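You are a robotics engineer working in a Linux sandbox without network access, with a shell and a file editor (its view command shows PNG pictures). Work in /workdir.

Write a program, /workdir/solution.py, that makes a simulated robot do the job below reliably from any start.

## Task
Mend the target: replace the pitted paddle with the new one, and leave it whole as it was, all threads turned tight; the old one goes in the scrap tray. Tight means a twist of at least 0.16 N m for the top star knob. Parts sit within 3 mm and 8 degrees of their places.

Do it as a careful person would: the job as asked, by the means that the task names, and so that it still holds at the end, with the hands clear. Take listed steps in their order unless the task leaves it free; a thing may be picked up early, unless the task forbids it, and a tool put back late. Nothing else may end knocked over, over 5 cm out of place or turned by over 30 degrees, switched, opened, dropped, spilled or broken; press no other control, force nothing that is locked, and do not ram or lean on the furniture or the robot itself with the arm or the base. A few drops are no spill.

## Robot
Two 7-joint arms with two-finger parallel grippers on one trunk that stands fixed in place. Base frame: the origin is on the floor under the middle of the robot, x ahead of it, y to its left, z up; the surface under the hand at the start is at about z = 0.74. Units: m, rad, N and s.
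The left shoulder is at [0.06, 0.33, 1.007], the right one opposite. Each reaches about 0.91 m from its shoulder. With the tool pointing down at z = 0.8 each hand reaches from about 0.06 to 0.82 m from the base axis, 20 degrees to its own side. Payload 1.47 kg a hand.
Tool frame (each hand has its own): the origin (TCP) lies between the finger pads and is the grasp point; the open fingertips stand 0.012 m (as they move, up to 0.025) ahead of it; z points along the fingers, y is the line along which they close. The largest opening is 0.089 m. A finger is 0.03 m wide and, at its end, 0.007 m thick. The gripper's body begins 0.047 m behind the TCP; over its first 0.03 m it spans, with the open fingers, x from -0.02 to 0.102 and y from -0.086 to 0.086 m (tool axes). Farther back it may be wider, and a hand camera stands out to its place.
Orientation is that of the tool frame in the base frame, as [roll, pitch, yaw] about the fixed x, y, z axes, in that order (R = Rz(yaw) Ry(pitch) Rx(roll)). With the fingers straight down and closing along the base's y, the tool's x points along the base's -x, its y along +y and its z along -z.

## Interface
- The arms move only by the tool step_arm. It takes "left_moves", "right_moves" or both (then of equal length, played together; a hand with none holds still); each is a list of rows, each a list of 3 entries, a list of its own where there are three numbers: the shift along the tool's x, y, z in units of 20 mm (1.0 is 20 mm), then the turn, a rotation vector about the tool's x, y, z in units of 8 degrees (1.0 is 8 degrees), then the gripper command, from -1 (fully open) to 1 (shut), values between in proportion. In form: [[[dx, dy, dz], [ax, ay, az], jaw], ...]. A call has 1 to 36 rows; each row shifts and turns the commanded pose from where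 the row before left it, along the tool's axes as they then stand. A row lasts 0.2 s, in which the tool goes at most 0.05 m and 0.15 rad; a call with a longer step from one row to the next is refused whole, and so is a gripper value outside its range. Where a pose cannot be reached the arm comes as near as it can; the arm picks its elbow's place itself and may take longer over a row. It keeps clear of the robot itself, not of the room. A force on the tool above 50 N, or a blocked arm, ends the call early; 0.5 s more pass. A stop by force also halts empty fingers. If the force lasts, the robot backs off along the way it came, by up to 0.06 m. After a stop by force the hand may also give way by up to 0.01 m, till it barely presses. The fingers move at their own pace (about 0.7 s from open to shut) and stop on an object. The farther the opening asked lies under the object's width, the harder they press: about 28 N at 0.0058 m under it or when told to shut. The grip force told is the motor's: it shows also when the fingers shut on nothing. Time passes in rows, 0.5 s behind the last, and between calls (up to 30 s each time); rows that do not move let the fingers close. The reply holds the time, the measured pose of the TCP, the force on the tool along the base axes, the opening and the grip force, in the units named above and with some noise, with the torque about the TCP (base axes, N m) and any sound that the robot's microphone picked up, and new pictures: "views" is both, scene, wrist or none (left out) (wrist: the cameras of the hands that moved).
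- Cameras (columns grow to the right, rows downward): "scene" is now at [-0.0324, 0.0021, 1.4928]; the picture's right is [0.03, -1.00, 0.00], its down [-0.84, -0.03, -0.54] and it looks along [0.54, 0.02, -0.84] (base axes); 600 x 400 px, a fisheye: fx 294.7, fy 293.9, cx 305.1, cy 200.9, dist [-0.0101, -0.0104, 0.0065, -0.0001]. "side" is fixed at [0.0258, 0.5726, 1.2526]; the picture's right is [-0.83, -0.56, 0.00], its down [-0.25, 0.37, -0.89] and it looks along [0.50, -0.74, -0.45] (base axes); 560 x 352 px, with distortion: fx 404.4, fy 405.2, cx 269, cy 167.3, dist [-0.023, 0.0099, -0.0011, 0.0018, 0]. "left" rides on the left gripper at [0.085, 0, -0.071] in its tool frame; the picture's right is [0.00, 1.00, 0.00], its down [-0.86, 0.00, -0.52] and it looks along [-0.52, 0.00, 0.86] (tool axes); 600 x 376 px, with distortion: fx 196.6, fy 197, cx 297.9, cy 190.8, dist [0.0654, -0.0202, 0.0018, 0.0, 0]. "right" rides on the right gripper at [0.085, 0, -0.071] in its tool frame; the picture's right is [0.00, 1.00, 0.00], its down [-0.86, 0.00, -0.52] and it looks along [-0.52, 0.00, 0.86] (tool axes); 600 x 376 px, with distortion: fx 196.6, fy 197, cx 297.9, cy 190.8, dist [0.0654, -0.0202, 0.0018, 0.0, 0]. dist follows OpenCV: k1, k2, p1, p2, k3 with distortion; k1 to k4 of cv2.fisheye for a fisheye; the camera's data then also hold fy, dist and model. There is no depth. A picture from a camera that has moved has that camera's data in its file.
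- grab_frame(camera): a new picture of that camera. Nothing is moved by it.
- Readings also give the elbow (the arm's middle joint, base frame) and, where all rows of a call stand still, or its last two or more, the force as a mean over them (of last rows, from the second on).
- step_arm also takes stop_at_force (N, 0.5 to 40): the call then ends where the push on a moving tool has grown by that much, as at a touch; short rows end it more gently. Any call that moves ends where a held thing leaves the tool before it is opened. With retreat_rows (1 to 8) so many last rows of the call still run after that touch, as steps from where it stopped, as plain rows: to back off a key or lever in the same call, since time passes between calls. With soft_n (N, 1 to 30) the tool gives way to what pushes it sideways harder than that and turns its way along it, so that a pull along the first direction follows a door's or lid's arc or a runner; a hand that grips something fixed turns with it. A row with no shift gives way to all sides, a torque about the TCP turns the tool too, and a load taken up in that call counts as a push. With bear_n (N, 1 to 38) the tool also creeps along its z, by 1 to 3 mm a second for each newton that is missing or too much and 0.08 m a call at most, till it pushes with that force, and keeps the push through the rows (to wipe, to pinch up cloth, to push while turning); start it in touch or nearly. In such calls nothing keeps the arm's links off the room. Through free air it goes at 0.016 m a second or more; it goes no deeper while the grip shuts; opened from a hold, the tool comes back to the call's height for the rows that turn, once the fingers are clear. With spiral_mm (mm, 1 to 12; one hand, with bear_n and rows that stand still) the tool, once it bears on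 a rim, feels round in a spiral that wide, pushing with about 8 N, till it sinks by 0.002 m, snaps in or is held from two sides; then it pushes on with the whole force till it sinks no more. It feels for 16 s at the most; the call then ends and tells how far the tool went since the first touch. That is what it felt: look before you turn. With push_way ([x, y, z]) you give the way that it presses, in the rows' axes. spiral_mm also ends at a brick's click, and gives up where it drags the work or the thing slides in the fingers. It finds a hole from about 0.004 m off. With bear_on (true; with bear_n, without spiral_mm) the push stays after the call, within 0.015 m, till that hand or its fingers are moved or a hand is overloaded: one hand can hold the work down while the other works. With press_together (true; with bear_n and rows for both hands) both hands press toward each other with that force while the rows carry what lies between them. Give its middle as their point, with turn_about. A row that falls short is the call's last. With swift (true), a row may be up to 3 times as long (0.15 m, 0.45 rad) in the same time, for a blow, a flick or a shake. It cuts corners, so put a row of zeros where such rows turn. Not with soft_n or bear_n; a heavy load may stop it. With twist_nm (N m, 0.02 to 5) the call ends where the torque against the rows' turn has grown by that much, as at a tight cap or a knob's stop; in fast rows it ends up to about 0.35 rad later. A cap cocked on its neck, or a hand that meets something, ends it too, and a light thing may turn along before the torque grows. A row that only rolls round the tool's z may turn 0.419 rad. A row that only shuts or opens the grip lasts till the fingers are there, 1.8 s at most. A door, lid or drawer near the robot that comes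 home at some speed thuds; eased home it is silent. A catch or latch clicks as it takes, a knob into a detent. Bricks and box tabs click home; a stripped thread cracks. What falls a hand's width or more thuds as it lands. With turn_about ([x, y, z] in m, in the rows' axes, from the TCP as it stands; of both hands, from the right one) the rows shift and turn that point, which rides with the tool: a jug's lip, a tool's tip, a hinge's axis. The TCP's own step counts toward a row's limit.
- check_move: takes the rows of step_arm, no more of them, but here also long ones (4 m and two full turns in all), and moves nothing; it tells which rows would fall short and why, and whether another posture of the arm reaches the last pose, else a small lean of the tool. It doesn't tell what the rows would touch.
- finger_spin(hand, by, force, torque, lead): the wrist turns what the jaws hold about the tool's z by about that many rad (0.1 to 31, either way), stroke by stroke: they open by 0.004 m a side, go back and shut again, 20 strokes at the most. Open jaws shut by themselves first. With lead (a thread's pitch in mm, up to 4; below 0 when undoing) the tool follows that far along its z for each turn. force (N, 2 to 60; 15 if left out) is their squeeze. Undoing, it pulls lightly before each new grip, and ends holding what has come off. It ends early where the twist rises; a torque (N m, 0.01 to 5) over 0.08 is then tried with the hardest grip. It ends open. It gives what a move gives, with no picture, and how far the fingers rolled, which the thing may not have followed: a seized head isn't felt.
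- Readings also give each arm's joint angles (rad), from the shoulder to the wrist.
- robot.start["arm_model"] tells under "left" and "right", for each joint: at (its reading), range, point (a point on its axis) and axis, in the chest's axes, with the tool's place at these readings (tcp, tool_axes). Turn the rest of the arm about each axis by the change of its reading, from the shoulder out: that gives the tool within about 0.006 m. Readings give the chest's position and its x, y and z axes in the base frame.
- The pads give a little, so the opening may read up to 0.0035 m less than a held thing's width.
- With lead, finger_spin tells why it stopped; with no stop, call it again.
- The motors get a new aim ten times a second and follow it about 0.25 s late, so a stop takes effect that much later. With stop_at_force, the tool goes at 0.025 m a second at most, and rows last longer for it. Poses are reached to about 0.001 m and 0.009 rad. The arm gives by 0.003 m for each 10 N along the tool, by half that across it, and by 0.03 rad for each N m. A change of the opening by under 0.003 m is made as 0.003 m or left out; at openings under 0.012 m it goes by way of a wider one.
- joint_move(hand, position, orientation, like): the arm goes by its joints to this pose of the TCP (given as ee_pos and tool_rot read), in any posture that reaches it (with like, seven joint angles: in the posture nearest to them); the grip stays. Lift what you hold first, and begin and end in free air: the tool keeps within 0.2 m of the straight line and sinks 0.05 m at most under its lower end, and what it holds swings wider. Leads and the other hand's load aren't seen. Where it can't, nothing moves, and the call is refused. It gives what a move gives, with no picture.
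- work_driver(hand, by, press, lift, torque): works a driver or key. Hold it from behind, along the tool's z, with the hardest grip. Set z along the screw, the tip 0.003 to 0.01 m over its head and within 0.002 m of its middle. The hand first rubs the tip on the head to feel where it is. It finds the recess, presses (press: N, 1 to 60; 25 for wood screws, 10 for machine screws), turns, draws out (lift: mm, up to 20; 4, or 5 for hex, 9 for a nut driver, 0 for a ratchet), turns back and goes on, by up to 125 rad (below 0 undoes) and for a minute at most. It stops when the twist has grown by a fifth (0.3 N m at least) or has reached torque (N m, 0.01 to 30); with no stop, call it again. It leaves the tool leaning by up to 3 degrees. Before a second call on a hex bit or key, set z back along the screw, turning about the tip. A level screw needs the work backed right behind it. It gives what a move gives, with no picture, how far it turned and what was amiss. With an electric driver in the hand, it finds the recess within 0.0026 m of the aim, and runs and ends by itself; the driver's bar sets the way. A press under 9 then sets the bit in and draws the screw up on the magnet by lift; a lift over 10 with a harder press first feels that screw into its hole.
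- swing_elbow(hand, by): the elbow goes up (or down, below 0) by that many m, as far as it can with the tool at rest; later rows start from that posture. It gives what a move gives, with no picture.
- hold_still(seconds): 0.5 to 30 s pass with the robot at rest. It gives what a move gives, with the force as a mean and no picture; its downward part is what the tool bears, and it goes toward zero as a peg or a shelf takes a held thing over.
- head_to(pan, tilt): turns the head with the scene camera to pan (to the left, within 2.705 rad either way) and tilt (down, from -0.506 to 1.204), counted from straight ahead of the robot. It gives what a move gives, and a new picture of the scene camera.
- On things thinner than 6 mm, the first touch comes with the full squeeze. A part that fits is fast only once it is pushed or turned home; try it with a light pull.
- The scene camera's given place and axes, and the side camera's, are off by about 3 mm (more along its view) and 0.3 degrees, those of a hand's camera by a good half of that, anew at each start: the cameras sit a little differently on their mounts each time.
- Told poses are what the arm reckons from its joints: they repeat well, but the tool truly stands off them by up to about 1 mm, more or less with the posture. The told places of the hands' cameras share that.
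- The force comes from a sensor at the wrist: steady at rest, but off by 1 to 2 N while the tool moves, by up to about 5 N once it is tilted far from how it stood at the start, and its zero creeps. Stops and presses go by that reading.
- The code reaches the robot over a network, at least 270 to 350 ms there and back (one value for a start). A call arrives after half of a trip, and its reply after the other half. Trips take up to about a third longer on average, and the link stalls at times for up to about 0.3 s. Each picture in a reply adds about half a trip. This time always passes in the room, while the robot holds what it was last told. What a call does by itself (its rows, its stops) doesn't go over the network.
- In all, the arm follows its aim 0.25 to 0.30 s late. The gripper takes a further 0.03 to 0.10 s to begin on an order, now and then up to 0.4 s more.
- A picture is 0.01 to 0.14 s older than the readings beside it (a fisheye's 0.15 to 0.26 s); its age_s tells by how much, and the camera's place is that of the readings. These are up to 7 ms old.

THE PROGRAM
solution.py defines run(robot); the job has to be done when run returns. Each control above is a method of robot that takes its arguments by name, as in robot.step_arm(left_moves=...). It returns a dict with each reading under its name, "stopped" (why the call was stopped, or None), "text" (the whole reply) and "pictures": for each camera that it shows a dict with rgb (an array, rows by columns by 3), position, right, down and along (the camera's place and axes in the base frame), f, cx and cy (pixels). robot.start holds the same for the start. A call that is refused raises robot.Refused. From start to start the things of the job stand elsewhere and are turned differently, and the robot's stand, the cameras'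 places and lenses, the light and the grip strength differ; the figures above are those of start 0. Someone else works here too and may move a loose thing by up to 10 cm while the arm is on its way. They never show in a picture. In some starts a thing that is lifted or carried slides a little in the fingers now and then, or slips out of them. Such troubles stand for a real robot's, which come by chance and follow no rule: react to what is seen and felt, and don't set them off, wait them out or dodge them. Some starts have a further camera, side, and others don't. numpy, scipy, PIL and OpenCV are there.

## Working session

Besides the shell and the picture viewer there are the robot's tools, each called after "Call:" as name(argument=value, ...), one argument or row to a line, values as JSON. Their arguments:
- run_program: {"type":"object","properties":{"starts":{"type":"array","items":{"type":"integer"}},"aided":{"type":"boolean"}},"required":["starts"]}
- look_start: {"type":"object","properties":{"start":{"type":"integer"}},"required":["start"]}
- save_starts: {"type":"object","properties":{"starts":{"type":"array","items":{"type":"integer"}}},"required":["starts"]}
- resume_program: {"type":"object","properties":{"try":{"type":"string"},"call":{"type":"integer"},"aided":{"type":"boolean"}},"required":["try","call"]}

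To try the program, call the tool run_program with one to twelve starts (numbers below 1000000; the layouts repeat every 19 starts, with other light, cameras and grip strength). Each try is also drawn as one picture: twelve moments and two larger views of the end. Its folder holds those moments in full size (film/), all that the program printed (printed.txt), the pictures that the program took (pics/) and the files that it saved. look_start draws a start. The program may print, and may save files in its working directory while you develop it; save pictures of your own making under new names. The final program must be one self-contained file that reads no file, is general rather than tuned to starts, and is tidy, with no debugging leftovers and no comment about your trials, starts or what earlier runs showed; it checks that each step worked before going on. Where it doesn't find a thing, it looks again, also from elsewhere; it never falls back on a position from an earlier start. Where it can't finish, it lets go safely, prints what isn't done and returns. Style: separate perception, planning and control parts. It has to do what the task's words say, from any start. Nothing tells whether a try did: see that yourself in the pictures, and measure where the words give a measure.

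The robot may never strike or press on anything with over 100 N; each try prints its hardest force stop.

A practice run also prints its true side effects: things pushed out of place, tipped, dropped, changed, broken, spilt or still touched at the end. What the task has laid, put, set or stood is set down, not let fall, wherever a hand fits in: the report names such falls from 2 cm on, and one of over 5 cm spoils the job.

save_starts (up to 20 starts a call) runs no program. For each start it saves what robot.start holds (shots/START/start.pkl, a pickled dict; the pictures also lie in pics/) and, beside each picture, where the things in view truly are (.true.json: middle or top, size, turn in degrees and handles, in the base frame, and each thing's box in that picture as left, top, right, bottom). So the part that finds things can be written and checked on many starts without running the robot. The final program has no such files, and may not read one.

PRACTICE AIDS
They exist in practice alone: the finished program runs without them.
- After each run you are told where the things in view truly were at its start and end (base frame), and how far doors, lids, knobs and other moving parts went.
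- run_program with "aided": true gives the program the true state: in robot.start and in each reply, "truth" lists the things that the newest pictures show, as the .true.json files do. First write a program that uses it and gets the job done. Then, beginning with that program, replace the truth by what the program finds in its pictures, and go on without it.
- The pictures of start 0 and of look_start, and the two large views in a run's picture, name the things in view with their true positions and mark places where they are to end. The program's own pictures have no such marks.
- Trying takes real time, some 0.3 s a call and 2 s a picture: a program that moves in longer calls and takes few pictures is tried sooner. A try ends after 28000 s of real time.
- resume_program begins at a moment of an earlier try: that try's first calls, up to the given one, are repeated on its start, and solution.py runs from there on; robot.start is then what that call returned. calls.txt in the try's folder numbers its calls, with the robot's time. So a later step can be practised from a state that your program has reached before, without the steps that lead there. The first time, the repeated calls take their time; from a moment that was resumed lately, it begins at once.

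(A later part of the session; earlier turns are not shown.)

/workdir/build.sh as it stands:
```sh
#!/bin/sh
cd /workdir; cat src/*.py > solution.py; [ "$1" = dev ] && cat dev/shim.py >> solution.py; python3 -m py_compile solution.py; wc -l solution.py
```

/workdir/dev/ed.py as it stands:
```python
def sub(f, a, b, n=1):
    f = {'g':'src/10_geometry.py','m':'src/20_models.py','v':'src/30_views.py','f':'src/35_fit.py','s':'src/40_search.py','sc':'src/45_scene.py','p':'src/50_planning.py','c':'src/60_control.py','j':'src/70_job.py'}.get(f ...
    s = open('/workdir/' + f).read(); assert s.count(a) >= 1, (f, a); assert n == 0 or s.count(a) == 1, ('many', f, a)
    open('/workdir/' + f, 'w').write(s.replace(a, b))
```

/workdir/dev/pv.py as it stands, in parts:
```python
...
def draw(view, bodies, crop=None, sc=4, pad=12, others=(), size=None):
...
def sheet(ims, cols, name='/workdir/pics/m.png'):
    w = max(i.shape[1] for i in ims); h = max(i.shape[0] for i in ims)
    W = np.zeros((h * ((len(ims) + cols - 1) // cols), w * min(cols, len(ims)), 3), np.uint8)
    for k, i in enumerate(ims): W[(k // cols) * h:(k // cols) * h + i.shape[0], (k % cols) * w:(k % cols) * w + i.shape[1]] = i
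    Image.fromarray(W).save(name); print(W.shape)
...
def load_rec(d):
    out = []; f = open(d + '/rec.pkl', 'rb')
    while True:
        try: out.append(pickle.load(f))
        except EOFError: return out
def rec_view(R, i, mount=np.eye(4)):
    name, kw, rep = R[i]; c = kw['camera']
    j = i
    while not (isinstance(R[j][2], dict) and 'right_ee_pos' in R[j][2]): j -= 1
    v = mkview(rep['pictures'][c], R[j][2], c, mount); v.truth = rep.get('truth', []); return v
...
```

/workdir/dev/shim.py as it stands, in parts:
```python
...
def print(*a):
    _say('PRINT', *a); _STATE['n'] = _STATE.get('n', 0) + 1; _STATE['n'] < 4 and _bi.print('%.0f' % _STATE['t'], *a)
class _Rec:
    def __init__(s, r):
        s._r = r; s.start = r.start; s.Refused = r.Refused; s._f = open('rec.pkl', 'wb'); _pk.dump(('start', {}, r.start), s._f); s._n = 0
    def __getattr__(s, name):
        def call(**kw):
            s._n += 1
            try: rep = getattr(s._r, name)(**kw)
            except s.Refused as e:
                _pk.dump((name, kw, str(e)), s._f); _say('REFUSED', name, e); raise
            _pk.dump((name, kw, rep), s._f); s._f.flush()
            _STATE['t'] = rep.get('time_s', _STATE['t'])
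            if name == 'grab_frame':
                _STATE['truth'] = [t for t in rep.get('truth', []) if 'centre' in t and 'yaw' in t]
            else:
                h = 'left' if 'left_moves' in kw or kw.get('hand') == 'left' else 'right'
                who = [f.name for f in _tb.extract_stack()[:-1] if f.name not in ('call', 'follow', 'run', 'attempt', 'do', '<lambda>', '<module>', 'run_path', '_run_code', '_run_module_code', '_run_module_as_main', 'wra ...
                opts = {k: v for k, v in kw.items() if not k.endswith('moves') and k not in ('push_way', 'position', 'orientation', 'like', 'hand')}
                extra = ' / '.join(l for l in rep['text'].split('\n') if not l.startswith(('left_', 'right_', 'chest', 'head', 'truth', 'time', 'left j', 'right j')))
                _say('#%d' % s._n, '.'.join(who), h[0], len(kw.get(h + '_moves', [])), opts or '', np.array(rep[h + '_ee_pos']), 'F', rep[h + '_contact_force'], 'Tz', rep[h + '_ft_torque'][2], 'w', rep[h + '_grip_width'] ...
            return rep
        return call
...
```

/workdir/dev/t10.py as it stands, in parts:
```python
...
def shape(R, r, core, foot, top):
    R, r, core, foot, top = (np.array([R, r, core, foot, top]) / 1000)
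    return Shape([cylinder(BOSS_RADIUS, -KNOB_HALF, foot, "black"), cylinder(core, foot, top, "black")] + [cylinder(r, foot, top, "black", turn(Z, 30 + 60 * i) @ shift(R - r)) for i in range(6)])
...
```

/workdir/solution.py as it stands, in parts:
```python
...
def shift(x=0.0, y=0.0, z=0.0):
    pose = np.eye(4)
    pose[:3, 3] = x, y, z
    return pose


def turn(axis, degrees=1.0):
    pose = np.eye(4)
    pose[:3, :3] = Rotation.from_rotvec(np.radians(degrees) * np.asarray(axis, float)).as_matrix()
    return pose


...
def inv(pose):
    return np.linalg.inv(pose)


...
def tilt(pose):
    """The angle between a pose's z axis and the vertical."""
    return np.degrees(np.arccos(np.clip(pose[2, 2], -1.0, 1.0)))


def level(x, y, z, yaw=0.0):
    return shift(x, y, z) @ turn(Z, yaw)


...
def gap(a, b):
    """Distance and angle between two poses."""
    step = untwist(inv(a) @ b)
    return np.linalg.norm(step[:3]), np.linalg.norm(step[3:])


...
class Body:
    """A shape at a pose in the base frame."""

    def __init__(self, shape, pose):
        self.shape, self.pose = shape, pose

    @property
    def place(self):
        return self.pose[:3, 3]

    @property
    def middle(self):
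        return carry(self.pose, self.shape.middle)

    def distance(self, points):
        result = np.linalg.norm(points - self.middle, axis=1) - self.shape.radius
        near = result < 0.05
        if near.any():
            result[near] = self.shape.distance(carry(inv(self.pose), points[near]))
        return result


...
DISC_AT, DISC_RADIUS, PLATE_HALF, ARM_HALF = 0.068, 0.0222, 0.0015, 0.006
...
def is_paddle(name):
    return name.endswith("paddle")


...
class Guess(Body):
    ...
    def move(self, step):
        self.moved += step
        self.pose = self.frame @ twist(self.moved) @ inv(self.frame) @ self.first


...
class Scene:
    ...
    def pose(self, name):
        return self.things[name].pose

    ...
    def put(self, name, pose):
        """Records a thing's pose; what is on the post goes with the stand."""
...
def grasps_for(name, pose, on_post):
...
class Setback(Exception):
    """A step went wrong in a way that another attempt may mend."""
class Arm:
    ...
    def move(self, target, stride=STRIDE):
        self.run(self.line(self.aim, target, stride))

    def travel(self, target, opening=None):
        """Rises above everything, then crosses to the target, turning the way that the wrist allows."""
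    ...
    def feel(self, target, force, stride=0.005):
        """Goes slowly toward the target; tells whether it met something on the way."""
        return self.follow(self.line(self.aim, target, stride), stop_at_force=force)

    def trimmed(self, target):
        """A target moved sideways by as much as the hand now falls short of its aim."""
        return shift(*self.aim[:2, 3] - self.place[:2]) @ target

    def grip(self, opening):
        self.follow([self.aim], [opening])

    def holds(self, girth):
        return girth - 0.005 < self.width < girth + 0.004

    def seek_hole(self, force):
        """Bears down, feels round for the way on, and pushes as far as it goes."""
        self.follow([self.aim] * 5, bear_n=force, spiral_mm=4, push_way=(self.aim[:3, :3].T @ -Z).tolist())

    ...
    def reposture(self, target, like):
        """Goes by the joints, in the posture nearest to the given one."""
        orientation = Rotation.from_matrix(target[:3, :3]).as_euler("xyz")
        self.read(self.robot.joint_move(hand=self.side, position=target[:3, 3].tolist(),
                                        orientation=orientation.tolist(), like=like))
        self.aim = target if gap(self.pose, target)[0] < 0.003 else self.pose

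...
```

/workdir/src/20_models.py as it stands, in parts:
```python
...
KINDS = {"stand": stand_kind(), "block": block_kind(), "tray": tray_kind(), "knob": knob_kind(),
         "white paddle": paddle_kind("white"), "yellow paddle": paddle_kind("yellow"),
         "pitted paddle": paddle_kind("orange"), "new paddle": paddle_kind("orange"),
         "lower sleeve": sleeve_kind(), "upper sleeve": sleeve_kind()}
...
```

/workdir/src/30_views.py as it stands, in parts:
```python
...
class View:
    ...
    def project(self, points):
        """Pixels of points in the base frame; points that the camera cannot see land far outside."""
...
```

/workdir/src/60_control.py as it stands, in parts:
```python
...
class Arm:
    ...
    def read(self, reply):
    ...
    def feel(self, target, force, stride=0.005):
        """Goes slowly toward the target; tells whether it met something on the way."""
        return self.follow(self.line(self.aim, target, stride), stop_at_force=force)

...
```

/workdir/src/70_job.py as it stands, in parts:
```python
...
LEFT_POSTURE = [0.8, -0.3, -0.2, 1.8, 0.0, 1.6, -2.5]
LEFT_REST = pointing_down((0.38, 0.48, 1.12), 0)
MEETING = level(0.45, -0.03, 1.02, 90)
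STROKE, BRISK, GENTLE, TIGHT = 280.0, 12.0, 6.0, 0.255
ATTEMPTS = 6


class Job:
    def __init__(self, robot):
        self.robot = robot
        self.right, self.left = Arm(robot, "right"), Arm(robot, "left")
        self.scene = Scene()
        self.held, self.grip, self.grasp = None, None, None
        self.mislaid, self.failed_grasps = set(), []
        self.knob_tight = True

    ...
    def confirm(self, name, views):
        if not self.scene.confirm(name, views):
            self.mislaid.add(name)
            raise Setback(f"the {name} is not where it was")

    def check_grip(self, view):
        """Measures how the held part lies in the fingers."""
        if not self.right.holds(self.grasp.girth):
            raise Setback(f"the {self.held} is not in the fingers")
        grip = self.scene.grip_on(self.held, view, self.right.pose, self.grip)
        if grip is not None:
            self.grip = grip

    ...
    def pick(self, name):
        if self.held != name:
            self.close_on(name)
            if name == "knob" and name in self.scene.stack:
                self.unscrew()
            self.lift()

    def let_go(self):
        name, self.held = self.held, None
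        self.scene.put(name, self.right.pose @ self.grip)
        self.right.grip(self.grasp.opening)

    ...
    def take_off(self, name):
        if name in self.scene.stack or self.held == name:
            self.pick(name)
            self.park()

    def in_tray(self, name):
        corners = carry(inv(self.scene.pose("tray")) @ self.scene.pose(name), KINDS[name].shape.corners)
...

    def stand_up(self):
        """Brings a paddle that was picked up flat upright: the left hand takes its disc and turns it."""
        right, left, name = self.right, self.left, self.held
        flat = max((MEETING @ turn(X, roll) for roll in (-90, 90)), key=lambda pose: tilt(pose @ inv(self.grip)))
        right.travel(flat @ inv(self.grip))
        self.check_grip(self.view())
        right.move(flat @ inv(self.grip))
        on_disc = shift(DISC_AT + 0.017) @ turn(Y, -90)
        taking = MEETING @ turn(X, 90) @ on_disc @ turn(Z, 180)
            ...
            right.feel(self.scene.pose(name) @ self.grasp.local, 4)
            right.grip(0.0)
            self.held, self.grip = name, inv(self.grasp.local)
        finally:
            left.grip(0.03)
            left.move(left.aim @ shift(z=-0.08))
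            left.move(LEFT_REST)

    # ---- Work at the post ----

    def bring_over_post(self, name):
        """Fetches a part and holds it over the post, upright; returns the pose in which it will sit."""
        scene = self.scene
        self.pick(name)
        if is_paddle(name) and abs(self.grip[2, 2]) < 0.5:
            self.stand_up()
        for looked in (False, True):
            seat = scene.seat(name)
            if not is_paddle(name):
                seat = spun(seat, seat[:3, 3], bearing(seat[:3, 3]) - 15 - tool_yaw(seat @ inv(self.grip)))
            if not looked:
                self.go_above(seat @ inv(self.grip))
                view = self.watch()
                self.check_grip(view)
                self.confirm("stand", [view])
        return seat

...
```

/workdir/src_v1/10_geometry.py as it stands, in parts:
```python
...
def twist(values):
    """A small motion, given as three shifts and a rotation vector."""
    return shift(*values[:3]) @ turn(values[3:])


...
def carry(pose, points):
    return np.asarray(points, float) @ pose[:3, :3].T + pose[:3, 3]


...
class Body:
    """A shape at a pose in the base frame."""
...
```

```bash
cd /workdir; cat > dev/k1.py <<'E'
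exec(open('/workdir/dev/pv.py').read())
R=load_rec('runs/016_start0')
m=R[0][2]['arm_model']
print(m['left'])
for i in (1,131,132,135,136,138):
    print(i,R[i][0],R[i][2]['left_joint angles'],R[i][2]['left_tool_rot'],R[i][2]['left_ee_pos'],R[i][2]['left_elbow'])
print(R[136][2]['stopped'])
E
python3 dev/k1.py
```

```text
{'at': [0.8601, -0.26093, -0.18431, 1.88234, -0.04782, 1.51407, -2.45742], 'range': [[-3.05433, 3.05433], [-2.02458, 2.05949], [-3.05433, 3.05433], [-0.05236, 3.15905], [-3.05433, 3.05433], [-1.65806, 3.10669], [-3.05433, 3.05433]], 'point': [[0.06, 0.33, 0.0], [0.06, 0.33, 0.0], [0.0107, 0.3873, 0.2831], [0.0505, 0.3558, 0.2964], [0.3211, 0.1397, 0.3549], [0.3211, 0.1397, 0.3549], [0.3801, 0.0916, 0.2581]], 'axis': [[0.0, 0.0, -1.0], [0.7579, 0.6524, 0.0], [0.1683, -0.1955, -0.9662], [0.6295, 0.7756, -0.0473], [-0.7736, 0.6313, 0.0548], [0.6322, 0.7748, 0.0005], [-0.0017, 0.0008, 1.0]], 'slides': [False, False, False, False, False, False, False], 'tcp': [0.3804, 0.0915, 0.1083], 'tool_axes': [[-1.0, 0.0002, -0.0017], [0.0002, 1.0, -0.0008], [0.0017, -0.0008, -1.0]]}
1 joint_move [0.899, -0.785, -0.822, 1.957, -0.55, 1.751, -3.0] [-3.137, 0.002, -3.138] [0.3799, 0.4807, 1.1194] [-0.023, 0.496, 1.239]
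131 step_arm [1.627, -1.742, -1.56, 2.52, -0.311, 0.592, -2.876] [-1.571, -0.002, 3.14] [0.451, 0.1248, 1.0199] [0.1289, 0.615, 0.9579]
132 step_arm [1.841, -1.698, -1.574, 2.524, -0.356, 0.363, -2.845] [-1.573, 0.0, -3.14] [0.4513, 0.0554, 1.0202] [0.1879, 0.5961, 0.97]
135 step_arm [1.84, -1.696, -1.574, 2.525, -0.356, 0.363, -2.843] [-1.574, 0.0, -3.139] [0.4512, 0.0555, 1.02] [0.1881, 0.5959, 0.9699]
136 step_arm [1.852, -2.019, -1.581, 2.471, -0.941, 0.545, -3.06] [-1.579, 0.634, -3.136] [0.4504, 0.0544, 1.0209] [0.184, 0.5692, 0.88]
138 step_arm [1.82, -2.019, -1.571, 2.478, -0.92, 0.574, -3.063] [-1.588, 0.632, 3.141] [0.4504, 0.0649, 1.0224] [0.1762, 0.5729, 0.8799]
None
```

View /workdir/runs/016_start0/film.png

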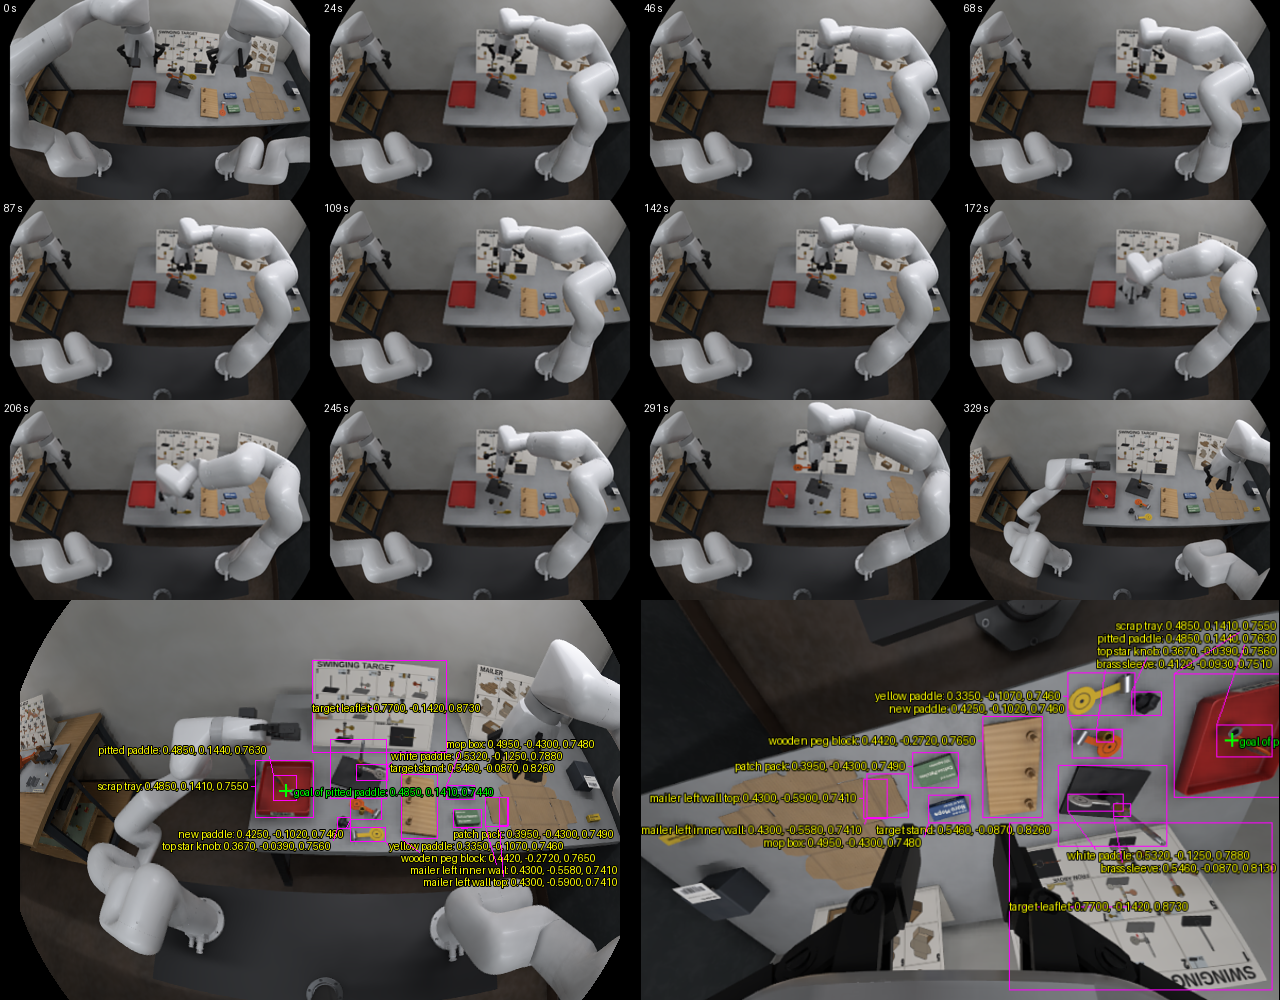

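```bash
cd /workdir; cat > /tmp/e.py <<'E'
exec(open('/workdir/dev/ed.py').read())
s=open('src/70_job.py').read()
a=s.index('    def stand_up(self):'); b=s.index('    # ---- Work at the post ----')
s=s[:a]+'''    def pass_to_left(self):
        """Gives a paddle that was picked up flat to the left hand, which takes its disc and rolls it upright."""
        right, left, name = self.right, self.left, self.held
        flat = max((MEETING @ turn(X, roll) for roll in (-90, 90)), key=lambda pose: tilt(pose @ inv(self.grip)))
        right.travel(flat @ inv(self.grip))
        self.check_grip(self.view())
        right.move(flat @ inv(self.grip))
        left.opening = 0.03
        left.move(DISC_FLAT @ shift(z=-0.07))
        if left.feel(DISC_FLAT, 4):
            raise Setback(f"the left hand met something on its way to the {name}")
        left.grip(0.0)
        if not left.pinches:
            raise Setback(f"the left hand missed the {name}")
        self.let_go()
        self.passed = name
        right.move(right.aim @ shift(z=-0.065))

    def take_from_left(self):
        right, left, scene, name = self.right, self.left, self.scene, self.passed
        left.move(DISC_UPRIGHT)
        scene.put(name, MEETING)
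        self.grasp = min(grasps_for(name, MEETING, True), key=lambda grasp: grasp.cost)
        right.travel(MEETING @ self.grasp.local @ shift(z=-0.06), self.grasp.opening)
        view = self.view()
        view.hands.append(left.body)
        if not left.pinches or not scene.confirm(name, [view]):
            raise Setback(f"the {name} is not to be seen in the left hand")
        tool = scene.pose(name) @ self.grasp.local
        if right.feel(right.trimmed(tool), 4) and np.linalg.norm(right.place - tool[:3, 3]) > 0.002:
            raise Setback(f"the fingers met something on their way to the {name}")
        right.grip(0.0)
        if not right.holds(self.grasp.girth):
            raise Setback(f"the fingers missed the {name}")
        self.held, self.grip, self.passed = name, inv(self.grasp.local), None
        self.send_left_home()

    def send_left_home(self):
        left = self.left
        if gap(left.aim, LEFT_REST)[0] > 0.01:
            left.grip(0.03)
            left.move(left.aim @ shift(z=-0.08))
            left.reposture(LEFT_REST, LEFT_POSTURE)

'''+s[b:]
open('src/70_job.py','w').write(s)
sub('j','''MEETING = level(0.45, -0.03, 1.02, 90)
''','''MEETING = level(0.45, -0.03, 1.02, 90)
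DISC_UPRIGHT = MEETING @ shift(DISC_AT + 0.017) @ turn(Y, -90)
DISC_FLAT = DISC_UPRIGHT @ turn(Z, -90)
''')
sub('j','''        self.held, self.grip, self.grasp = None, None, None
''','''        self.held, self.grip, self.grasp, self.passed = None, None, None, None
''')
sub('j','''        self.pick(name)
        if is_paddle(name) and abs(self.grip[2, 2]) < 0.5:
            self.stand_up()
''','''        if not self.passed:
            self.pick(name)
            if is_paddle(name) and abs(self.grip[2, 2]) < 0.5:
                self.pass_to_left()
        if self.passed:
            self.take_from_left()
''')
sub('c','''    def seek_hole(''','''    @property
    def pinches(self):
        """Whether the shut fingers have a paddle's disc between them."""
        return PLATE_HALF < self.width < 4 * PLATE_HALF

    def seek_hole(''')
s=open('dev/shim.py').read()
s=s.replace("""s._n = 0
""","""s._n = 0
        s._old = []
        if _RESUME:
            f = open('/workdir/runs/%s/rec.pkl' % _RESUME[0], 'rb'); s._old = [_pk.load(f) for _ in range(_RESUME[1] + 1)]
            s.start = s._old[0][2]; s._f = open('rec.pkl', 'wb'); _pk.dump(s._old[0], s._f)
""",1).replace("""            try: rep = getattr(s._r, name)(**kw)
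""","""            try:
                if s._n < len(s._old):
                    assert s._old[s._n][0] == name, (s._n, name); rep = s._old[s._n][2]
                    if isinstance(rep, str): raise s.Refused(rep)
                else: rep = getattr(s._r, name)(**kw)
""").replace("class _Rec:","_RESUME = None\nclass _Rec:")
open('dev/shim.py','w').write(s)
open('build.sh','w').write('''#!/bin/sh
cd /workdir; cat src/*.py > solution.py; [ "$1" = dev ] && cat dev/shim.py >> solution.py
[ -n "$2" ] && echo "_RESUME = ('$2', $3)" >> solution.py
[ -n "$EXTRA" ] && cat "$EXTRA" >> solution.py
python3 -m py_compile solution.py; wc -l solution.py
''')
E
python3 /tmp/e.py; python3 - <<'E'
exec(open('/workdir/dev/pv.py').read())
print(DISC_FLAT, DISC_UPRIGHT)
E
sed -n 125,130p runs/016_start0/calls.txt; ./build.sh dev 016_start0 127
```

```text
[[ 1.    -0.    -0.     0.45 ]
 [-0.     0.    -1.     0.055]
 [ 0.     1.     0.     1.02 ]
 [ 0.     0.     0.     1.   ]] [[ 0.    -1.    -0.     0.45 ]
 [ 0.     0.    -1.     0.055]
 [ 1.     0.     0.     1.02 ]
 [ 0.     0.     0.     1.   ]]
125 284.2 s step_arm
126 286.0 s step_arm
127 288.2 s step_arm
128 291.3 s step_arm
129 291.6 s grab_frame
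130 292.9 s step_arm
1733 solution.py
```

```bash
cd /workdir; sed -i 's/DISC_FLAT = DISC_UPRIGHT @ turn(Z, -90)/DISC_FLAT = DISC_UPRIGHT @ turn(Z, 90)/' src/70_job.py; ./build.sh dev 016_start0 127
```

```text
1733 solution.py
```

Call:
resume_program(
  try="runs/016_start0",
  call=127,
  aided=true,
)

```text
start 0: the program ran to its end; ended at 611 s after 120 calls; force stops 0; side effects: none; picture: runs/017_start0/film.png
truly, at the start (base frame, m): target stand middle [0.546, -0.087, 0.826], turned -110.0 degrees; white paddle middle [0.532, -0.125, 0.789], turned -110.0 degrees; brass sleeve middle [0.546, -0.087, 0.813], turned -110.0 degrees; new paddle middle [0.398, -0.357, 0.746], turned 168.0 degrees; brass sleeve middle [0.546, -0.086, 0.861], turned -110.0 degrees; yellow paddle middle [0.532, -0.125, 0.884], turned -110.0 degrees; top star knob middle [0.546, -0.087, 0.914], turned -110.0 degrees; pitted paddle middle [0.56, -0.049, 0.837], turned 70.0 degrees; scrap tray top [0.485, 0.14, 0.744], turned -90.0 degrees; scrap tray middle [0.485, 0.14, 0.755], turned -90.0 degrees; wooden peg block middle [0.442, -0.272, 0.765], turned -97.0 degrees
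truly, at the end (base frame, m): target stand middle [0.546, -0.087, 0.826], turned -110.0 degrees; white paddle middle [0.532, -0.124, 0.789], turned -110.0 degrees; brass sleeve middle [0.546, -0.086, 0.813], turned -110.0 degrees; new paddle middle [0.559, -0.048, 0.836], turned 71.0 degrees; brass sleeve middle [0.546, -0.087, 0.861], turned 8.0 degrees; yellow paddle middle [0.533, -0.125, 0.884], turned -109.0 degrees; top star knob middle [0.546, -0.087, 0.914], turned -86.0 degrees; pitted paddle middle [0.485, 0.144, 0.763], turned 48.0 degrees; scrap tray top [0.485, 0.141, 0.744], turned -90.0 degrees; patch pack middle [0.395, -0.43, 0.749], turned -86.0 degrees; wooden peg block middle [0.442, -0.272, 0.765], turned -97.0 degrees; mop box middle [0.495, -0.43, 0.748], turned -86.0 degrees; mailer left inner wall middle [0.43, -0.558, 0.741], turned to 0.0 degrees (shut 90.0, open 0.0); mailer left wall top middle [0.43, -0.59, 0.741], turned to 0.0 degrees (shut 90.0, open 0.0)
truly, parts that move: mailer left inner wall turns from 90 (shut) to 0 (open) degrees: 0 at the start, 0 to 0 on the way, 0 at the end; mailer left wall top turns from 90 (shut) to 0 (open) degrees: 0 at the start, 0 to 0 on the way, 0 at the end; mailer left front ear turns from 90 (shut) to 0 (open) degrees: -0 at the start, -0 to -0 on the way, -0 at the end; mailer left back ear turns from 90 (shut) to 0 (open) degrees: 0 at the start, 0 to 0 on the way, 0 at the end; mailer left lid wing turns from 90 (shut) to 0 (open) degrees: 0 at the start, 0 to 0 on the way, 0 at the end; mailer left outer wall turns from 90 (shut) to 0 (open) degrees: -0 at the start, -0 to -0 on the way, -0 at the end
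```

```bash
cd /workdir; awk '/#128 /{f=1} f' runs/017_start0/trace.txt | grep -v " off " | sed 's/bring_over_post/bop/; s/stop_at_force/saf/' | cut -c1-210 | head -150
```

```text
 305.8 #128 bop.pass_to_left.travel r 11  [ 0.4506 -0.0375  1.0418] F [-0.4, -0.2, -0.7] Tz 0.02 w 0.026 
 305.8    grip_on new paddle change [-0.9  0.9  0.7  0.1 -0.1 -0.7] share 0.99 at [ 0.451 -0.029  1.019] err [ 1.   1.1 -0.6] yaw 91.1/91 tilt 90.2/89
 307.3 #130 bop.pass_to_left.move r 1  [ 0.4491 -0.0366  1.0428] F [0.2, 0.1, -0.5] Tz 0.01 w 0.026 
 310.5 #131 bop.pass_to_left.move l 11  [0.451  0.1249 1.0198] F [-1.1, 0.5, -1.2] Tz 0.18 w 0.0296 
 314.2 #132 bop.pass_to_left.feel l 14 {'saf': 4} [0.4513 0.0551 1.0201] F [-1.1, 0.6, -1.0] Tz 0.17 w 0.0296 
 315.6 #133 bop.pass_to_left.grip l 1  [0.4513 0.0551 1.0204] F [-0.8, 0.5, 0.1] Tz 0.14 w 0.0032 
 316.9 #134 pass_to_left.let_go.grip r 1  [ 0.4495 -0.0366  1.0431] F [0.2, 0.1, -0.3] Tz 0.01 w 0.0436 
 318.1 #135 bop.pass_to_left.move r 2  [ 0.4485 -0.0372  1.1078] F [0.1, -0.2, 0.2] Tz 0.01 w 0.0436 
 321.2 #136 bop.take_from_left.move l 11  [0.4511 0.0549 1.0196] F [-1.3, 0.0, -1.2] Tz 0.18 w 0.0032 
 322.2 #137 bop.take_from_left.travel r 1  [ 0.4501 -0.0302  1.102 ] F [0.1, -0.3, -0.1] Tz 0.02 w 0.0376 
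 322.2    refine new paddle 1 0.98 at [ 0.452 -0.029  1.02 ] err [ 0.9 -0.3 -0.1] yaw 89.9/90 tilt 1.0/0
 326.1 #139 bop.take_from_left.feel r 12 {'saf': 4} [ 0.4524 -0.0304  1.0424] F [-0.3, 0.2, 0.1] Tz 0.02 w 0.0376 
 327.7 #140 bop.take_from_left.grip r 1  [ 0.4523 -0.0303  1.0425] F [-0.2, 0.1, 0.0] Tz 0.01 w 0.02 
 328.9 #141 take_from_left.send_left_home.grip l 1  [0.4516 0.0551 1.0197] F [-1.1, 0.3, -1.2] Tz 0.17 w 0.03 
 330.2 #142 take_from_left.send_left_home.move l 2  [0.4503 0.1355 1.0205] F [-1.3, 0.3, -0.9] Tz 0.19 w 0.03 
 332.6 #143 take_from_left.send_left_home.reposture l 0  [0.3797 0.4796 1.1205] F [0.1, 0.3, 0.1] Tz 0.0 w 0.03 
 334.9 #144 bop.go_above.travel r 3  [ 0.5462 -0.0854  0.985 ] F [-0.3, 0.3, 0.2] Tz 0.01 w 0.02 
 334.9    refine stand 1 0.98 at [ 0.546 -0.086  0.74 ] err [0.1 0.8 0.1] yaw -109.9/-110 tilt 0.0/0
 334.9    grip_on new paddle change [ 0.4  1.  -0.7 -0.8  0.4 -0. ] share 0.95 at [ 0.547 -0.084  0.963] err [0.4 0.5 0.3] yaw 70.2/70 tilt 0.8/1
 334.9    refine stand 1 0.98 at [ 0.546 -0.086  0.74 ] err [0.1 0.8 0.1] yaw -109.9/-110 tilt 0.0/0
 336.9 #146 put_on.slide_on.move r 2  [ 0.5448 -0.0854  0.9609] F [-0.1, 0.3, 0.0] Tz 0.02 w 0.02 
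 338.4 #147 put_on.slide_on.feel r 3 {'saf': 3} [ 0.5451 -0.0864  0.9504] F [0.1, 0.2, 0.6] Tz 0.02 w 0.02 
 340.3 #148 put_on.slide_on.feel r 17 {'saf': 3} [ 0.5459 -0.0868  0.9336] F [0.5, -0.6, -0.1] Tz 0.02 w 0.02 STOP 5 (right hand): force the row's lin
 353.1 #149 put_on.slide_on.seek_hole r 5 {'bear_n': 4, 'spiral_mm': 4} [ 0.5457 -0.0878  0.8649] F [-3.0, -4.6, 4.6] Tz -0.01 w 0.02 
 354.1 #150 put_on.slide_on.feel r 1 {'saf': 3} [ 0.5454 -0.0877  0.8649] F [-0.8, -1.4, 0.5] Tz 0.03 w 0.02 STOP 1 (right hand): force the row's lin
 354.1    refine stand 1 0.95 at [ 0.546 -0.086  0.74 ] err [ 0.1  0.5 -0.1] yaw -109.9/-110 tilt 0.0/0
 356.7 #152 leave.let_go.grip r 1  [ 0.5456 -0.0877  0.8649] F [-0.5, -0.1, 2.0] Tz 0.01 w 0.0384 
 358.2 #153 put_on.leave.move r 3  [ 0.5466 -0.0868  0.9135] F [0.1, -0.1, -0.2] Tz 0.01 w 0.0384 
 359.9 #154 leave.go_above.travel r 4  [ 0.5468 -0.0871  0.9833] F [-0.1, 0.4, 0.0] Tz 0.01 w 0.0384 
 359.9    refine new paddle 1 0.99 at [ 0.546 -0.086  0.837] err [0.6 0.7 1.2] yaw 70.7/71 tilt 1.2/3
 359.9 ===== put on the new paddle True
 359.9    grasp upper sleeve  cost 0.1 open 0.036 [0.     0.     0.0223] yaw -148 room 0.0065
 362.4 #156 close_on.go_above.travel r 5  [ 0.4232 -0.0928  0.983 ] F [-0.2, 0.1, -0.1] Tz 0.01 w 0.0352 
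 362.4    refine stand 1 0.97 at [ 0.545 -0.086  0.74 ] err [-0.5  0.8  0.1] yaw -109.9/-110 tilt 0.0/0
 362.4    refine upper sleeve 1 0.69 at [ 0.421 -0.094  0.749] err [ 0.1  0.8 -2.1] yaw -148.4/-152 tilt 3.5/0
 362.4    grasp upper sleeve  cost 0.0 open 0.036 [0.     0.     0.0223] yaw -148 room 0.0066
 365.1 #158 close_on.hover.move r 6  [ 0.4214 -0.0928  0.8298] F [0.3, 0.3, 0.0] Tz 0.01 w 0.0352 
 365.1    refine upper sleeve 2 0.85 at [ 0.42  -0.095  0.747] err [-1.2 -0.3 -4. ] yaw -147.8/-152 tilt 1.3/0
 365.1    grasp upper sleeve clutter 0.1000 cost 0.0 open 0.036 [0.     0.     0.0223] yaw -148 room 0.0047
 367.1 #160 close_on.hover.move r 1  [ 0.4195 -0.0947  0.8074] F [0.3, 0.3, 0.0] Tz 0.01 w 0.0352 
 369.5 #161 pick.close_on.feel r 8 {'saf': 4} [ 0.4198 -0.0953  0.7672] F [-0.1, 0.2, 0.1] Tz 0.02 w 0.0352 
 370.8 #162 pick.close_on.grip r 1  [ 0.4197 -0.0954  0.7673] F [0.0, 0.1, 0.4] Tz 0.02 w 0.0179 
 372.6 #163 pick.lift.feel r 5 {'saf': 5} [ 0.4203 -0.0954  0.7872] F [-0.5, 0.3, -0.1] Tz 0.01 w 0.0179 
 374.9 #164 lift.go_above.travel r 7  [ 0.4211 -0.095   0.9833] F [0.1, 0.5, -0.1] Tz 0.01 w 0.0179 
 379.7 #165 bop.go_above.travel r 20  [ 0.5475 -0.0858  0.9828] F [-0.6, 0.8, -0.4] Tz 0.01 w 0.0179 
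 379.7    refine stand 1 0.99 at [ 0.546 -0.086  0.74 ] err [0.1 0.6 0.1] yaw -109.9/-110 tilt 0.0/0
 379.7    grip_on upper sleeve change [-2.9  1.  -0.9  0.  -1.3  0.1] share 0.58 at [ 0.55  -0.084  0.961] err [ 4.1  0.9 -4.6] yaw 11.3/7 tilt 0.9/0
 379.7    refine stand 1 0.99 at [ 0.546 -0.086  0.74 ] err [0.1 0.6 0.1] yaw -109.9/-110 tilt 0.0/0
 381.7 #167 put_on.slide_on.move r 2  [ 0.545  -0.0874  0.9562] F [-0.2, 0.5, -0.3] Tz 0.01 w 0.0179 
 383.2 #168 put_on.slide_on.feel r 3 {'saf': 3} [ 0.5436 -0.0874  0.9463] F [-0.1, 0.0, -0.3] Tz 0.01 w 0.0179 
 384.8 #169 put_on.slide_on.feel r 15 {'saf': 3} [ 0.5445 -0.0867  0.9394] F [0.0, 0.0, 0.5] Tz 0.01 w 0.0179 STOP 4 (right hand): force the row's lin
 396.4 #170 put_on.slide_on.seek_hole r 5 {'bear_n': 4, 'spiral_mm': 4} [ 0.5479 -0.0871  0.8774] F [-1.4, -0.8, 4.3] Tz 0.01 w 0.0179 the right tool went since the first touch: [0.0045, 0.0006, -0.062]
 397.8 #171 put_on.slide_on.feel r 1 {'saf': 3} [ 0.548  -0.087   0.8776] F [0.0, 0.2, 0.9] Tz 0.01 w 0.0179 STOP 1 (right hand): force the row's lin
 397.8    refine stand 1 0.95 at [ 0.546 -0.086  0.74 ] err [ 0.3  0.7 -0. ] yaw -109.9/-110 tilt 0.0/0
 399.6 #173 leave.let_go.grip r 1  [ 0.5478 -0.087   0.8776] F [-0.4, 0.4, 0.0] Tz 0.01 w 0.036 
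 401.1 #174 put_on.leave.move r 3  [ 0.5487 -0.0868  0.9261] F [-0.5, 0.2, -0.2] Tz 0.0 w 0.036 
 402.8 #175 leave.go_above.travel r 4  [ 0.5483 -0.0872  0.9833] F [-0.3, 0.5, 0.1] Tz 0.0 w 0.036 
 402.8    refine upper sleeve 1 0.75 at [ 0.546 -0.086  0.862] err [0.5 0.9 0. ] yaw 11.3/8 tilt 0.4/2
 402.8 ===== put back the sleeve True
 402.8    grasp yellow paddle  cost 0.7 open 0.038 [0.     0.     0.0223] yaw -270 room 0.0099
 411.5 #177 close_on.go_above.travel r 36  [ 0.3601 -0.0558  0.9827] F [-0.8, 0.6, -0.2] Tz 0.02 w 0.0387 
 411.5    refine stand 1 0.95 at [ 0.546 -0.086  0.74 ] err [-0.2  1.2 -0. ] yaw -110.0/-110 tilt 0.0/0
 411.5    refine yellow paddle 1 0.97 at [ 0.362 -0.058  0.754] err [ 0.5  0.5 -0.1] yaw -90.0/-90 tilt 7.2/7
 411.5    grasp yellow paddle  cost 0.0 open 0.038 [0.     0.     0.0223] yaw -270 room 0.0098
 413.9 #179 close_on.hover.move r 5  [ 0.3609 -0.0466  0.8332] F [-0.5, 0.1, 0.5] Tz 0.01 w 0.0387 
 413.9    refine yellow paddle 2 0.97 at [ 0.361 -0.058  0.754] err [ 0.5  0.4 -0.5] yaw -90.0/-90 tilt 7.0/7
 413.9    grasp yellow paddle clutter 0.0287 cost 0.0 open 0.038 [0.     0.     0.0223] yaw -270 room 0.0097
 416.0 #181 close_on.hover.move r 1  [ 0.3612 -0.0501  0.8124] F [-0.5, 0.6, 0.1] Tz 0.01 w 0.0387 
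 418.6 #182 pick.close_on.feel r 9 {'saf': 4} [ 0.3621 -0.0558  0.7732] F [-0.6, 0.9, 0.2] Tz 0.01 w 0.0387 
 420.1 #183 pick.close_on.grip r 1  [ 0.3623 -0.0561  0.7734] F [-0.2, 0.6, 0.0] Tz 0.01 w 0.02 
 422.0 #184 pick.lift.feel r 5 {'saf': 5} [ 0.3615 -0.0557  0.7927] F [-0.6, 0.1, -0.7] Tz 0.01 w 0.02 
 424.2 #185 lift.go_above.travel r 7  [ 0.3608 -0.056   0.9826] F [-0.5, 0.7, -0.6] Tz 0.0 w 0.02 
 426.1 #186 bop.go_above.travel r 5  [ 0.5457 -0.0863  0.9832] F [-0.6, 0.9, -0.8] Tz 0.01 w 0.02 
 426.1    refine stand 1 0.98 at [ 0.546 -0.086  0.74 ] err [-0.1  0.6  0.1] yaw -109.8/-110 tilt 0.0/0
 426.1    grip_on yellow paddle change [ 1.   0.9 -1.5  0.2  1.7  1. ] share 0.95 at [ 0.545 -0.087  0.962] err [-0.2  0.1 -0.1] yaw -111.2/-111 tilt 1.5/1
 426.1    refine stand 1 0.98 at [ 0.546 -0.086  0.74 ] err [-0.1  0.6  0.1] yaw -109.8/-110 tilt 0.0/0
 428.0 #188 put_on.slide_on.move r 2  [ 0.5466 -0.0869  0.9571] F [-0.2, 0.2, -0.9] Tz 0.0 w 0.02 
 429.2 #189 put_on.slide_on.feel r 2 {'saf': 3} [ 0.5465 -0.0857  0.9477] F [-0.3, 0.7, -1.1] Tz 0.0 w 0.02 
 431.1 #190 put_on.slide_on.feel r 10 {'saf': 3} [ 0.5465 -0.0861  0.9323] F [-0.3, 0.4, -0.8] Tz 0.0 w 0.02 STOP 5 (right hand): force the row's lin
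 436.5 #191 put_on.slide_on.seek_hole r 5 {'bear_n': 4, 'spiral_mm': 4} [ 0.5465 -0.0862  0.9045] F [-0.5, 0.6, 0.2] Tz 0.0 w 0.02 the right tool went since the first touch: [0.0002, 0.0, -0.0272] / STOP 5 (rig
 437.8 #192 put_on.slide_on.feel r 1 {'saf': 3} [ 0.5466 -0.0863  0.9046] F [-0.5, 0.3, 0.4] Tz 0.0 w 0.02 STOP 1 (right hand): force the row's lin
 437.8    refine stand 1 0.99 at [ 0.546 -0.086  0.74 ] err [ 0.1  0.8 -0. ] yaw -110.0/-110 tilt 0.0/0
 439.7 #194 leave.let_go.grip r 1  [ 0.5466 -0.0863  0.9045] F [-0.6, 0.4, 0.0] Tz 0.0 w 0.0384 
 441.2 #195 put_on.leave.move r 3  [ 0.5469 -0.0878  0.9554] F [-0.4, 0.1, -0.3] Tz -0.01 w 0.0384 
 442.6 #196 leave.go_above.travel r 3  [ 0.5463 -0.0877  0.9854] F [0.1, 0.3, -0.1] Tz 0.0 w 0.0384 
 442.6    refine yellow paddle 1 0.97 at [ 0.546 -0.086  0.885] err [0.6 0.8 0.9] yaw -109.5/-110 tilt 0.8/2
 442.6 ===== put back the yellow paddle True
 442.6    grasp knob  cost 0.0 open 0.052 [0.     0.     0.0217] yaw -285 room 0.0123
 444.8 #198 close_on.go_above.travel r 3  [ 0.4327 -0.0353  0.9846] F [-0.6, 0.6, 0.1] Tz -0.01 w 0.0512 
 444.8    refine stand 1 0.99 at [ 0.546 -0.086  0.74 ] err [-0.3  0.6  0. ] yaw -110.1/-110 tilt 0.0/0
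 444.8    refine knob 1 0.99 at [ 0.433 -0.035  0.753] err [ 0.5  0.9 -0.8] yaw -90.2/-30 tilt 1.1/0
 444.8    grasp knob  cost 0.0 open 0.052 [0.     0.     0.0217] yaw -285 room 0.0123
 447.6 #200 close_on.hover.move r 6  [ 0.4324 -0.0347  0.835 ] F [-0.1, 0.3, -0.3] Tz 0.0 w 0.0512 
 447.6    refine knob 2 0.96 at [ 0.433 -0.035  0.753] err [ 0.8  1.  -0.9] yaw -88.9/-30 tilt 1.3/0
 447.6    grasp knob clutter 0.0279 cost 0.0 open 0.052 [0.     0.     0.0217] yaw -284 room 0.0122
 450.1 #202 close_on.hover.move r 1  [ 0.4331 -0.0347  0.8144] F [-0.5, 0.8, -0.3] Tz 0.01 w 0.0512 
 452.7 #203 pick.close_on.feel r 9 {'saf': 4} [ 0.4331 -0.0351  0.7744] F [-0.3, 0.5, -0.2] Tz 0.0 w 0.0512 
 454.6 #204 pick.close_on.grip r 1  [ 0.4332 -0.035   0.7747] F [-0.2, 0.2, -0.2] Tz 0.01 w 0.0328 
 456.4 #205 pick.lift.feel r 5 {'saf': 5} [ 0.4326 -0.0349  0.7946] F [-0.1, 0.1, -0.6] Tz 0.0 w 0.0328 
 458.6 #206 lift.go_above.travel r 7  [ 0.4329 -0.0352  0.985 ] F [-0.4, 0.2, -0.6] Tz 0.0 w 0.0328 
 466.7 #207 bop.go_above.travel r 36  [ 0.5425 -0.0848  0.9852] F [-0.5, 0.4, -0.4] Tz 0.0 w 0.0328 
 467.8 #208 bop.go_above.travel r 1  [ 0.5461 -0.0868  0.9848] F [-0.6, 0.6, -0.1] Tz 0.0 w 0.0328 
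 467.8    refine stand 1 1.00 at [ 0.546 -0.086  0.74 ] err [0.1 0.7 0.1] yaw -109.9/-110 tilt 0.0/0
 467.8    grip_on knob change [ 0.4  0.8 -0.4  0.1  1.1  0.3] share 0.73 at [ 0.546 -0.086  0.964] err [ 1.8  0.9 -1.2] yaw -153.8/-94 tilt 1.2/1
 467.8    refine stand 1 1.00 at [ 0.546 -0.086  0.74 ] err [0.1 0.7 0.1] yaw -109.9/-110 tilt 0.0/0
 470.8 #210 screw_on.slide_on.move r 2  [ 0.5462 -0.0869  0.9611] F [-0.4, 0.5, -0.4] Tz 0.01 w 0.0328 
 472.0 #211 screw_on.slide_on.feel r 2 {'saf': 3} [ 0.5467 -0.0872  0.951 ] F [-0.2, 0.3, -0.4] Tz 0.0 w 0.0328 
 473.7 #212 screw_on.slide_on.feel r 3 {'saf': 3} [ 0.5472 -0.0871  0.9423] F [2.1, 0.1, 0.0] Tz 0.03 w 0.0328 STOP 3 (right hand): force the row's lin
 481.8 #213 screw_on r 36 {'bear_n': 3, 'twist_nm': 0.1} [ 0.5447 -0.0867  0.9413] F [-5.7, -5.1, 3.4] Tz 0.03 w 0.0328 
 487.1 #214 screw_on.regrip_knob r 14  [ 0.5466 -0.0871  0.941 ] F [-1.1, -2.1, 0.5] Tz -0.03 w 0.0331 
 494.8 #215 screw_on r 24 {'bear_n': 3, 'twist_nm': 0.1} [ 0.546  -0.0867  0.9398] F [-4.0, -2.4, 3.6] Tz 0.03 w 0.0331 
 500.1 #216 screw_on.regrip_knob r 16  [ 0.5464 -0.0871  0.9384] F [-0.5, -1.6, 0.6] Tz 0.0 w 0.0335 
 506.5 #217 screw_on r 24 {'bear_n': 3, 'twist_nm': 0.1} [ 0.546  -0.0869  0.9377] F [-0.5, -1.8, 2.2] Tz 0.03 w 0.0335 
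 511.3 #218 screw_on.regrip_knob r 16  [ 0.5467 -0.0869  0.9366] F [-1.0, -1.3, 0.3] Tz 0.02 w 0.0331 
 517.1 #219 screw_on r 24 {'bear_n': 3, 'twist_nm': 0.1} [ 0.5461 -0.0863  0.9356] F [-4.3, -2.5, 2.9] Tz 0.03 w 0.0331 
 522.5 #220 screw_on.regrip_knob r 16  [ 0.5469 -0.0871  0.9339] F [-0.2, -0.7, 0.2] Tz -0.01 w 0.0331 
 529.4 #221 screw_on r 24 {'bear_n': 3, 'twist_nm': 0.1} [ 0.5461 -0.0861  0.9332] F [-3.9, -1.4, 3.0] Tz 0.04 w 0.0331 
 535.3 #222 screw_on.regrip_knob r 16  [ 0.5465 -0.087   0.9316] F [-0.9, -2.1, 0.2] Tz 0.03 w 0.0335 
 540.9 #223 screw_on r 24 {'bear_n': 3, 'twist_nm': 0.1} [ 0.5461 -0.0867  0.9307] F [-3.9, -1.6, 3.3] Tz 0.04 w 0.0335 
 546.7 #224 screw_on.regrip_knob r 16  [ 0.5467 -0.0871  0.9292] F [-0.8, -2.1, -0.3] Tz 0.03 w 0.0331 
 552.3 #225 screw_on r 24 {'bear_n': 3, 'twist_nm': 0.1} [ 0.5459 -0.0864  0.9282] F [-1.1, -0.8, 1.9] Tz 0.04 w 0.0331 
 557.2 #226 screw_on.regrip_knob r 16  [ 0.5462 -0.087   0.9275] F [-0.1, -1.3, -0.2] Tz 0.0 w 0.0328 
 566.5 #227 screw_on r 36 {'bear_n': 3, 'twist_nm': 0.1} [ 0.5456 -0.0868  0.927 ] F [-3.2, -3.6, 3.2] Tz 0.04 w 0.0328 
 571.8 #228 screw_on.regrip_knob r 14  [ 0.5465 -0.0871  0.9267] F [-1.4, -1.9, 2.0] Tz 0.03 w 0.0331 
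 574.0 #229 screw_on r 36 {'bear_n': 3, 'twist_nm': 0.1} [ 0.5465 -0.0875  0.9266] F [-0.7, 0.2, -0.3] Tz -0.11 w 0.0331 STOP 8 (right hand): the torque grew by the amount asked; the commanded pose is now the m
 577.4 #230 screw_on.regrip_knob r 6  [ 0.5461 -0.0872  0.9265] F [-0.7, -1.9, 0.2] Tz 0.02 w 0.0335 
 580.1 #231 screw_on.tighten r 8  [ 0.5463 -0.0862  0.9265] F [-0.6, 0.5, -0.5] Tz 0.0 w 0.046 
 581.9 #232 screw_on.tighten.grip r 1  [ 0.5464 -0.0869  0.9266] F [-0.3, -1.8, 0.3] Tz 0.0 w 0.0335 
 583.5 #233 screw_on.tighten r 4  [ 0.5464 -0.087   0.9266] F [-0.5, -2.4, 0.2] Tz 0.16 w 0.0335 
 585.2 #234 screw_on.tighten r 4  [ 0.5464 -0.087   0.9266] F [-0.8, -2.0, 0.0] Tz 0.19 w 0.0335 
 586.9 #235 screw_on.tighten r 4  [ 0.5464 -0.087   0.9266] F [-1.1, -2.0, -0.1] Tz 0.21 w 0.0335 
 588.5 #236 screw_on.tighten r 4  [ 0.5464 -0.087   0.9265] F [-1.0, -2.5, 0.0] Tz 0.22 w 0.0335 
 590.2 #237 screw_on.tighten r 4  [ 0.5464 -0.087   0.9265] F [-0.8, -2.4, 0.3] Tz 0.23 w 0.0335 
 591.8 #238 screw_on.tighten r 4  [ 0.5464 -0.087   0.9265] F [-0.5, -2.4, -0.1] Tz 0.26 w 0.0335 
 593.1 #239 screw_on.let_go.grip r 1  [ 0.5458 -0.0859  0.9266] F [-0.3, 0.7, -0.3] Tz 0.01 w 0.052 
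 594.8 #240 screw_on.go_above.travel r 4  [ 0.5463 -0.0858  0.9848] F [-0.3, 0.6, -0.6] Tz 0.0 w 0.052 
 594.8 ===== screw the knob on tight True
 595.8 #241 circle_stand.view_from.travel r 1  [ 0.5464 -0.0859  0.9847] F [-0.4, 0.7, -0.7] Tz 0.01 w 0.052 
 599.8 #243 circle_stand.view_from.travel r 13  [ 0.546  -0.0859  0.985 ] F [-0.4, 0.2, 0.0] Tz 0.0 w 0.052 
 603.7 #245 circle_stand.view_from.travel r 13  [ 0.5462 -0.0862  0.9846] F [-0.7, 0.4, -0.7] Tz 0.01 w 0.052 
 603.7    calibrate True [ 0.4418  0.1892  1.3583 -0.2437  0.1253  0.1254] 
          stand at [ 0.546 -0.086  0.74 ] err [0.3 0.9 0.2] yaw -110.0/-110 tilt 0.0/0 
          white paddle at [ 0.547 -0.085  0.789] err [0.9 0.9 0.1] yaw -109.9/-110 tilt 0.3/0 
          lower sleeve at [ 0.546 -0.086  0.813] err [0.2 0.1 0.3] yaw -110.1/-110 tilt 0.1/0 
          new paddle at [ 0.546 -0.086  0.837] err [ 0.9  0.2 -0.2] yaw 70.5/71 tilt 1.1/1 
          upper sleeve at [ 0.546 -0.086  0.862] err [0.3 1.  1.2] yaw 11.3/8 tilt 0.4/1 
          yellow paddle at [ 0.546 -0.086  0.884] err [ 0.   0.7 -1.1] yaw -109.1/-109 tilt 2.2/3 
          knob at [ 0.547 -0.086  0.914] err [ 0.5  0.9 -0.3] yaw -89.5/-86 tilt 0.4/0
 603.7 ===== check the target True
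 610.5 #247 withdraw.travel r 23  [ 0.3209 -0.3602  1.1004] F [-0.6, 0.4, -0.6] Tz 0.0 w 0.052 
```

```bash
cd /workdir; cat > dev/k2.py <<'E'
exec(open('/workdir/dev/pv.py').read())
R=load_rec('runs/017_start0')
mount=twist([0.00044,0.00019,0.00136,-0.2437,0.1253,0.1254])
ims=[]
for i in (157,159,166):
    v=rec_view(R,i,mount)
    t=[t for t in v.truth if t['name']=='brass sleeve' and abs(t['centre'][2]-0.813)>0.004][0]
    b=Body(KINDS['upper sleeve'].shape,level(*np.array(t['centre'])+[0,0.0007,0]))
    c=v.project(carry(b.pose,b.shape.corners)); crop=np.r_[c.min(0)-12,c.max(0)+12].astype(int)
    ims.append(draw(v,[b],crop=crop,size=400))
    x0,y0,x1,y1=crop; ims.append(cv2.resize(np.clip(v.rgb[y0:y1,x0:x1],0,255).astype(np.uint8),ims[-1].shape[1::-1],interpolation=cv2.INTER_CUBIC))
sheet(ims[0::2]+ims[1::2],3)
E
python3 dev/k2.py
```

```text
(800, 1080, 3)
```

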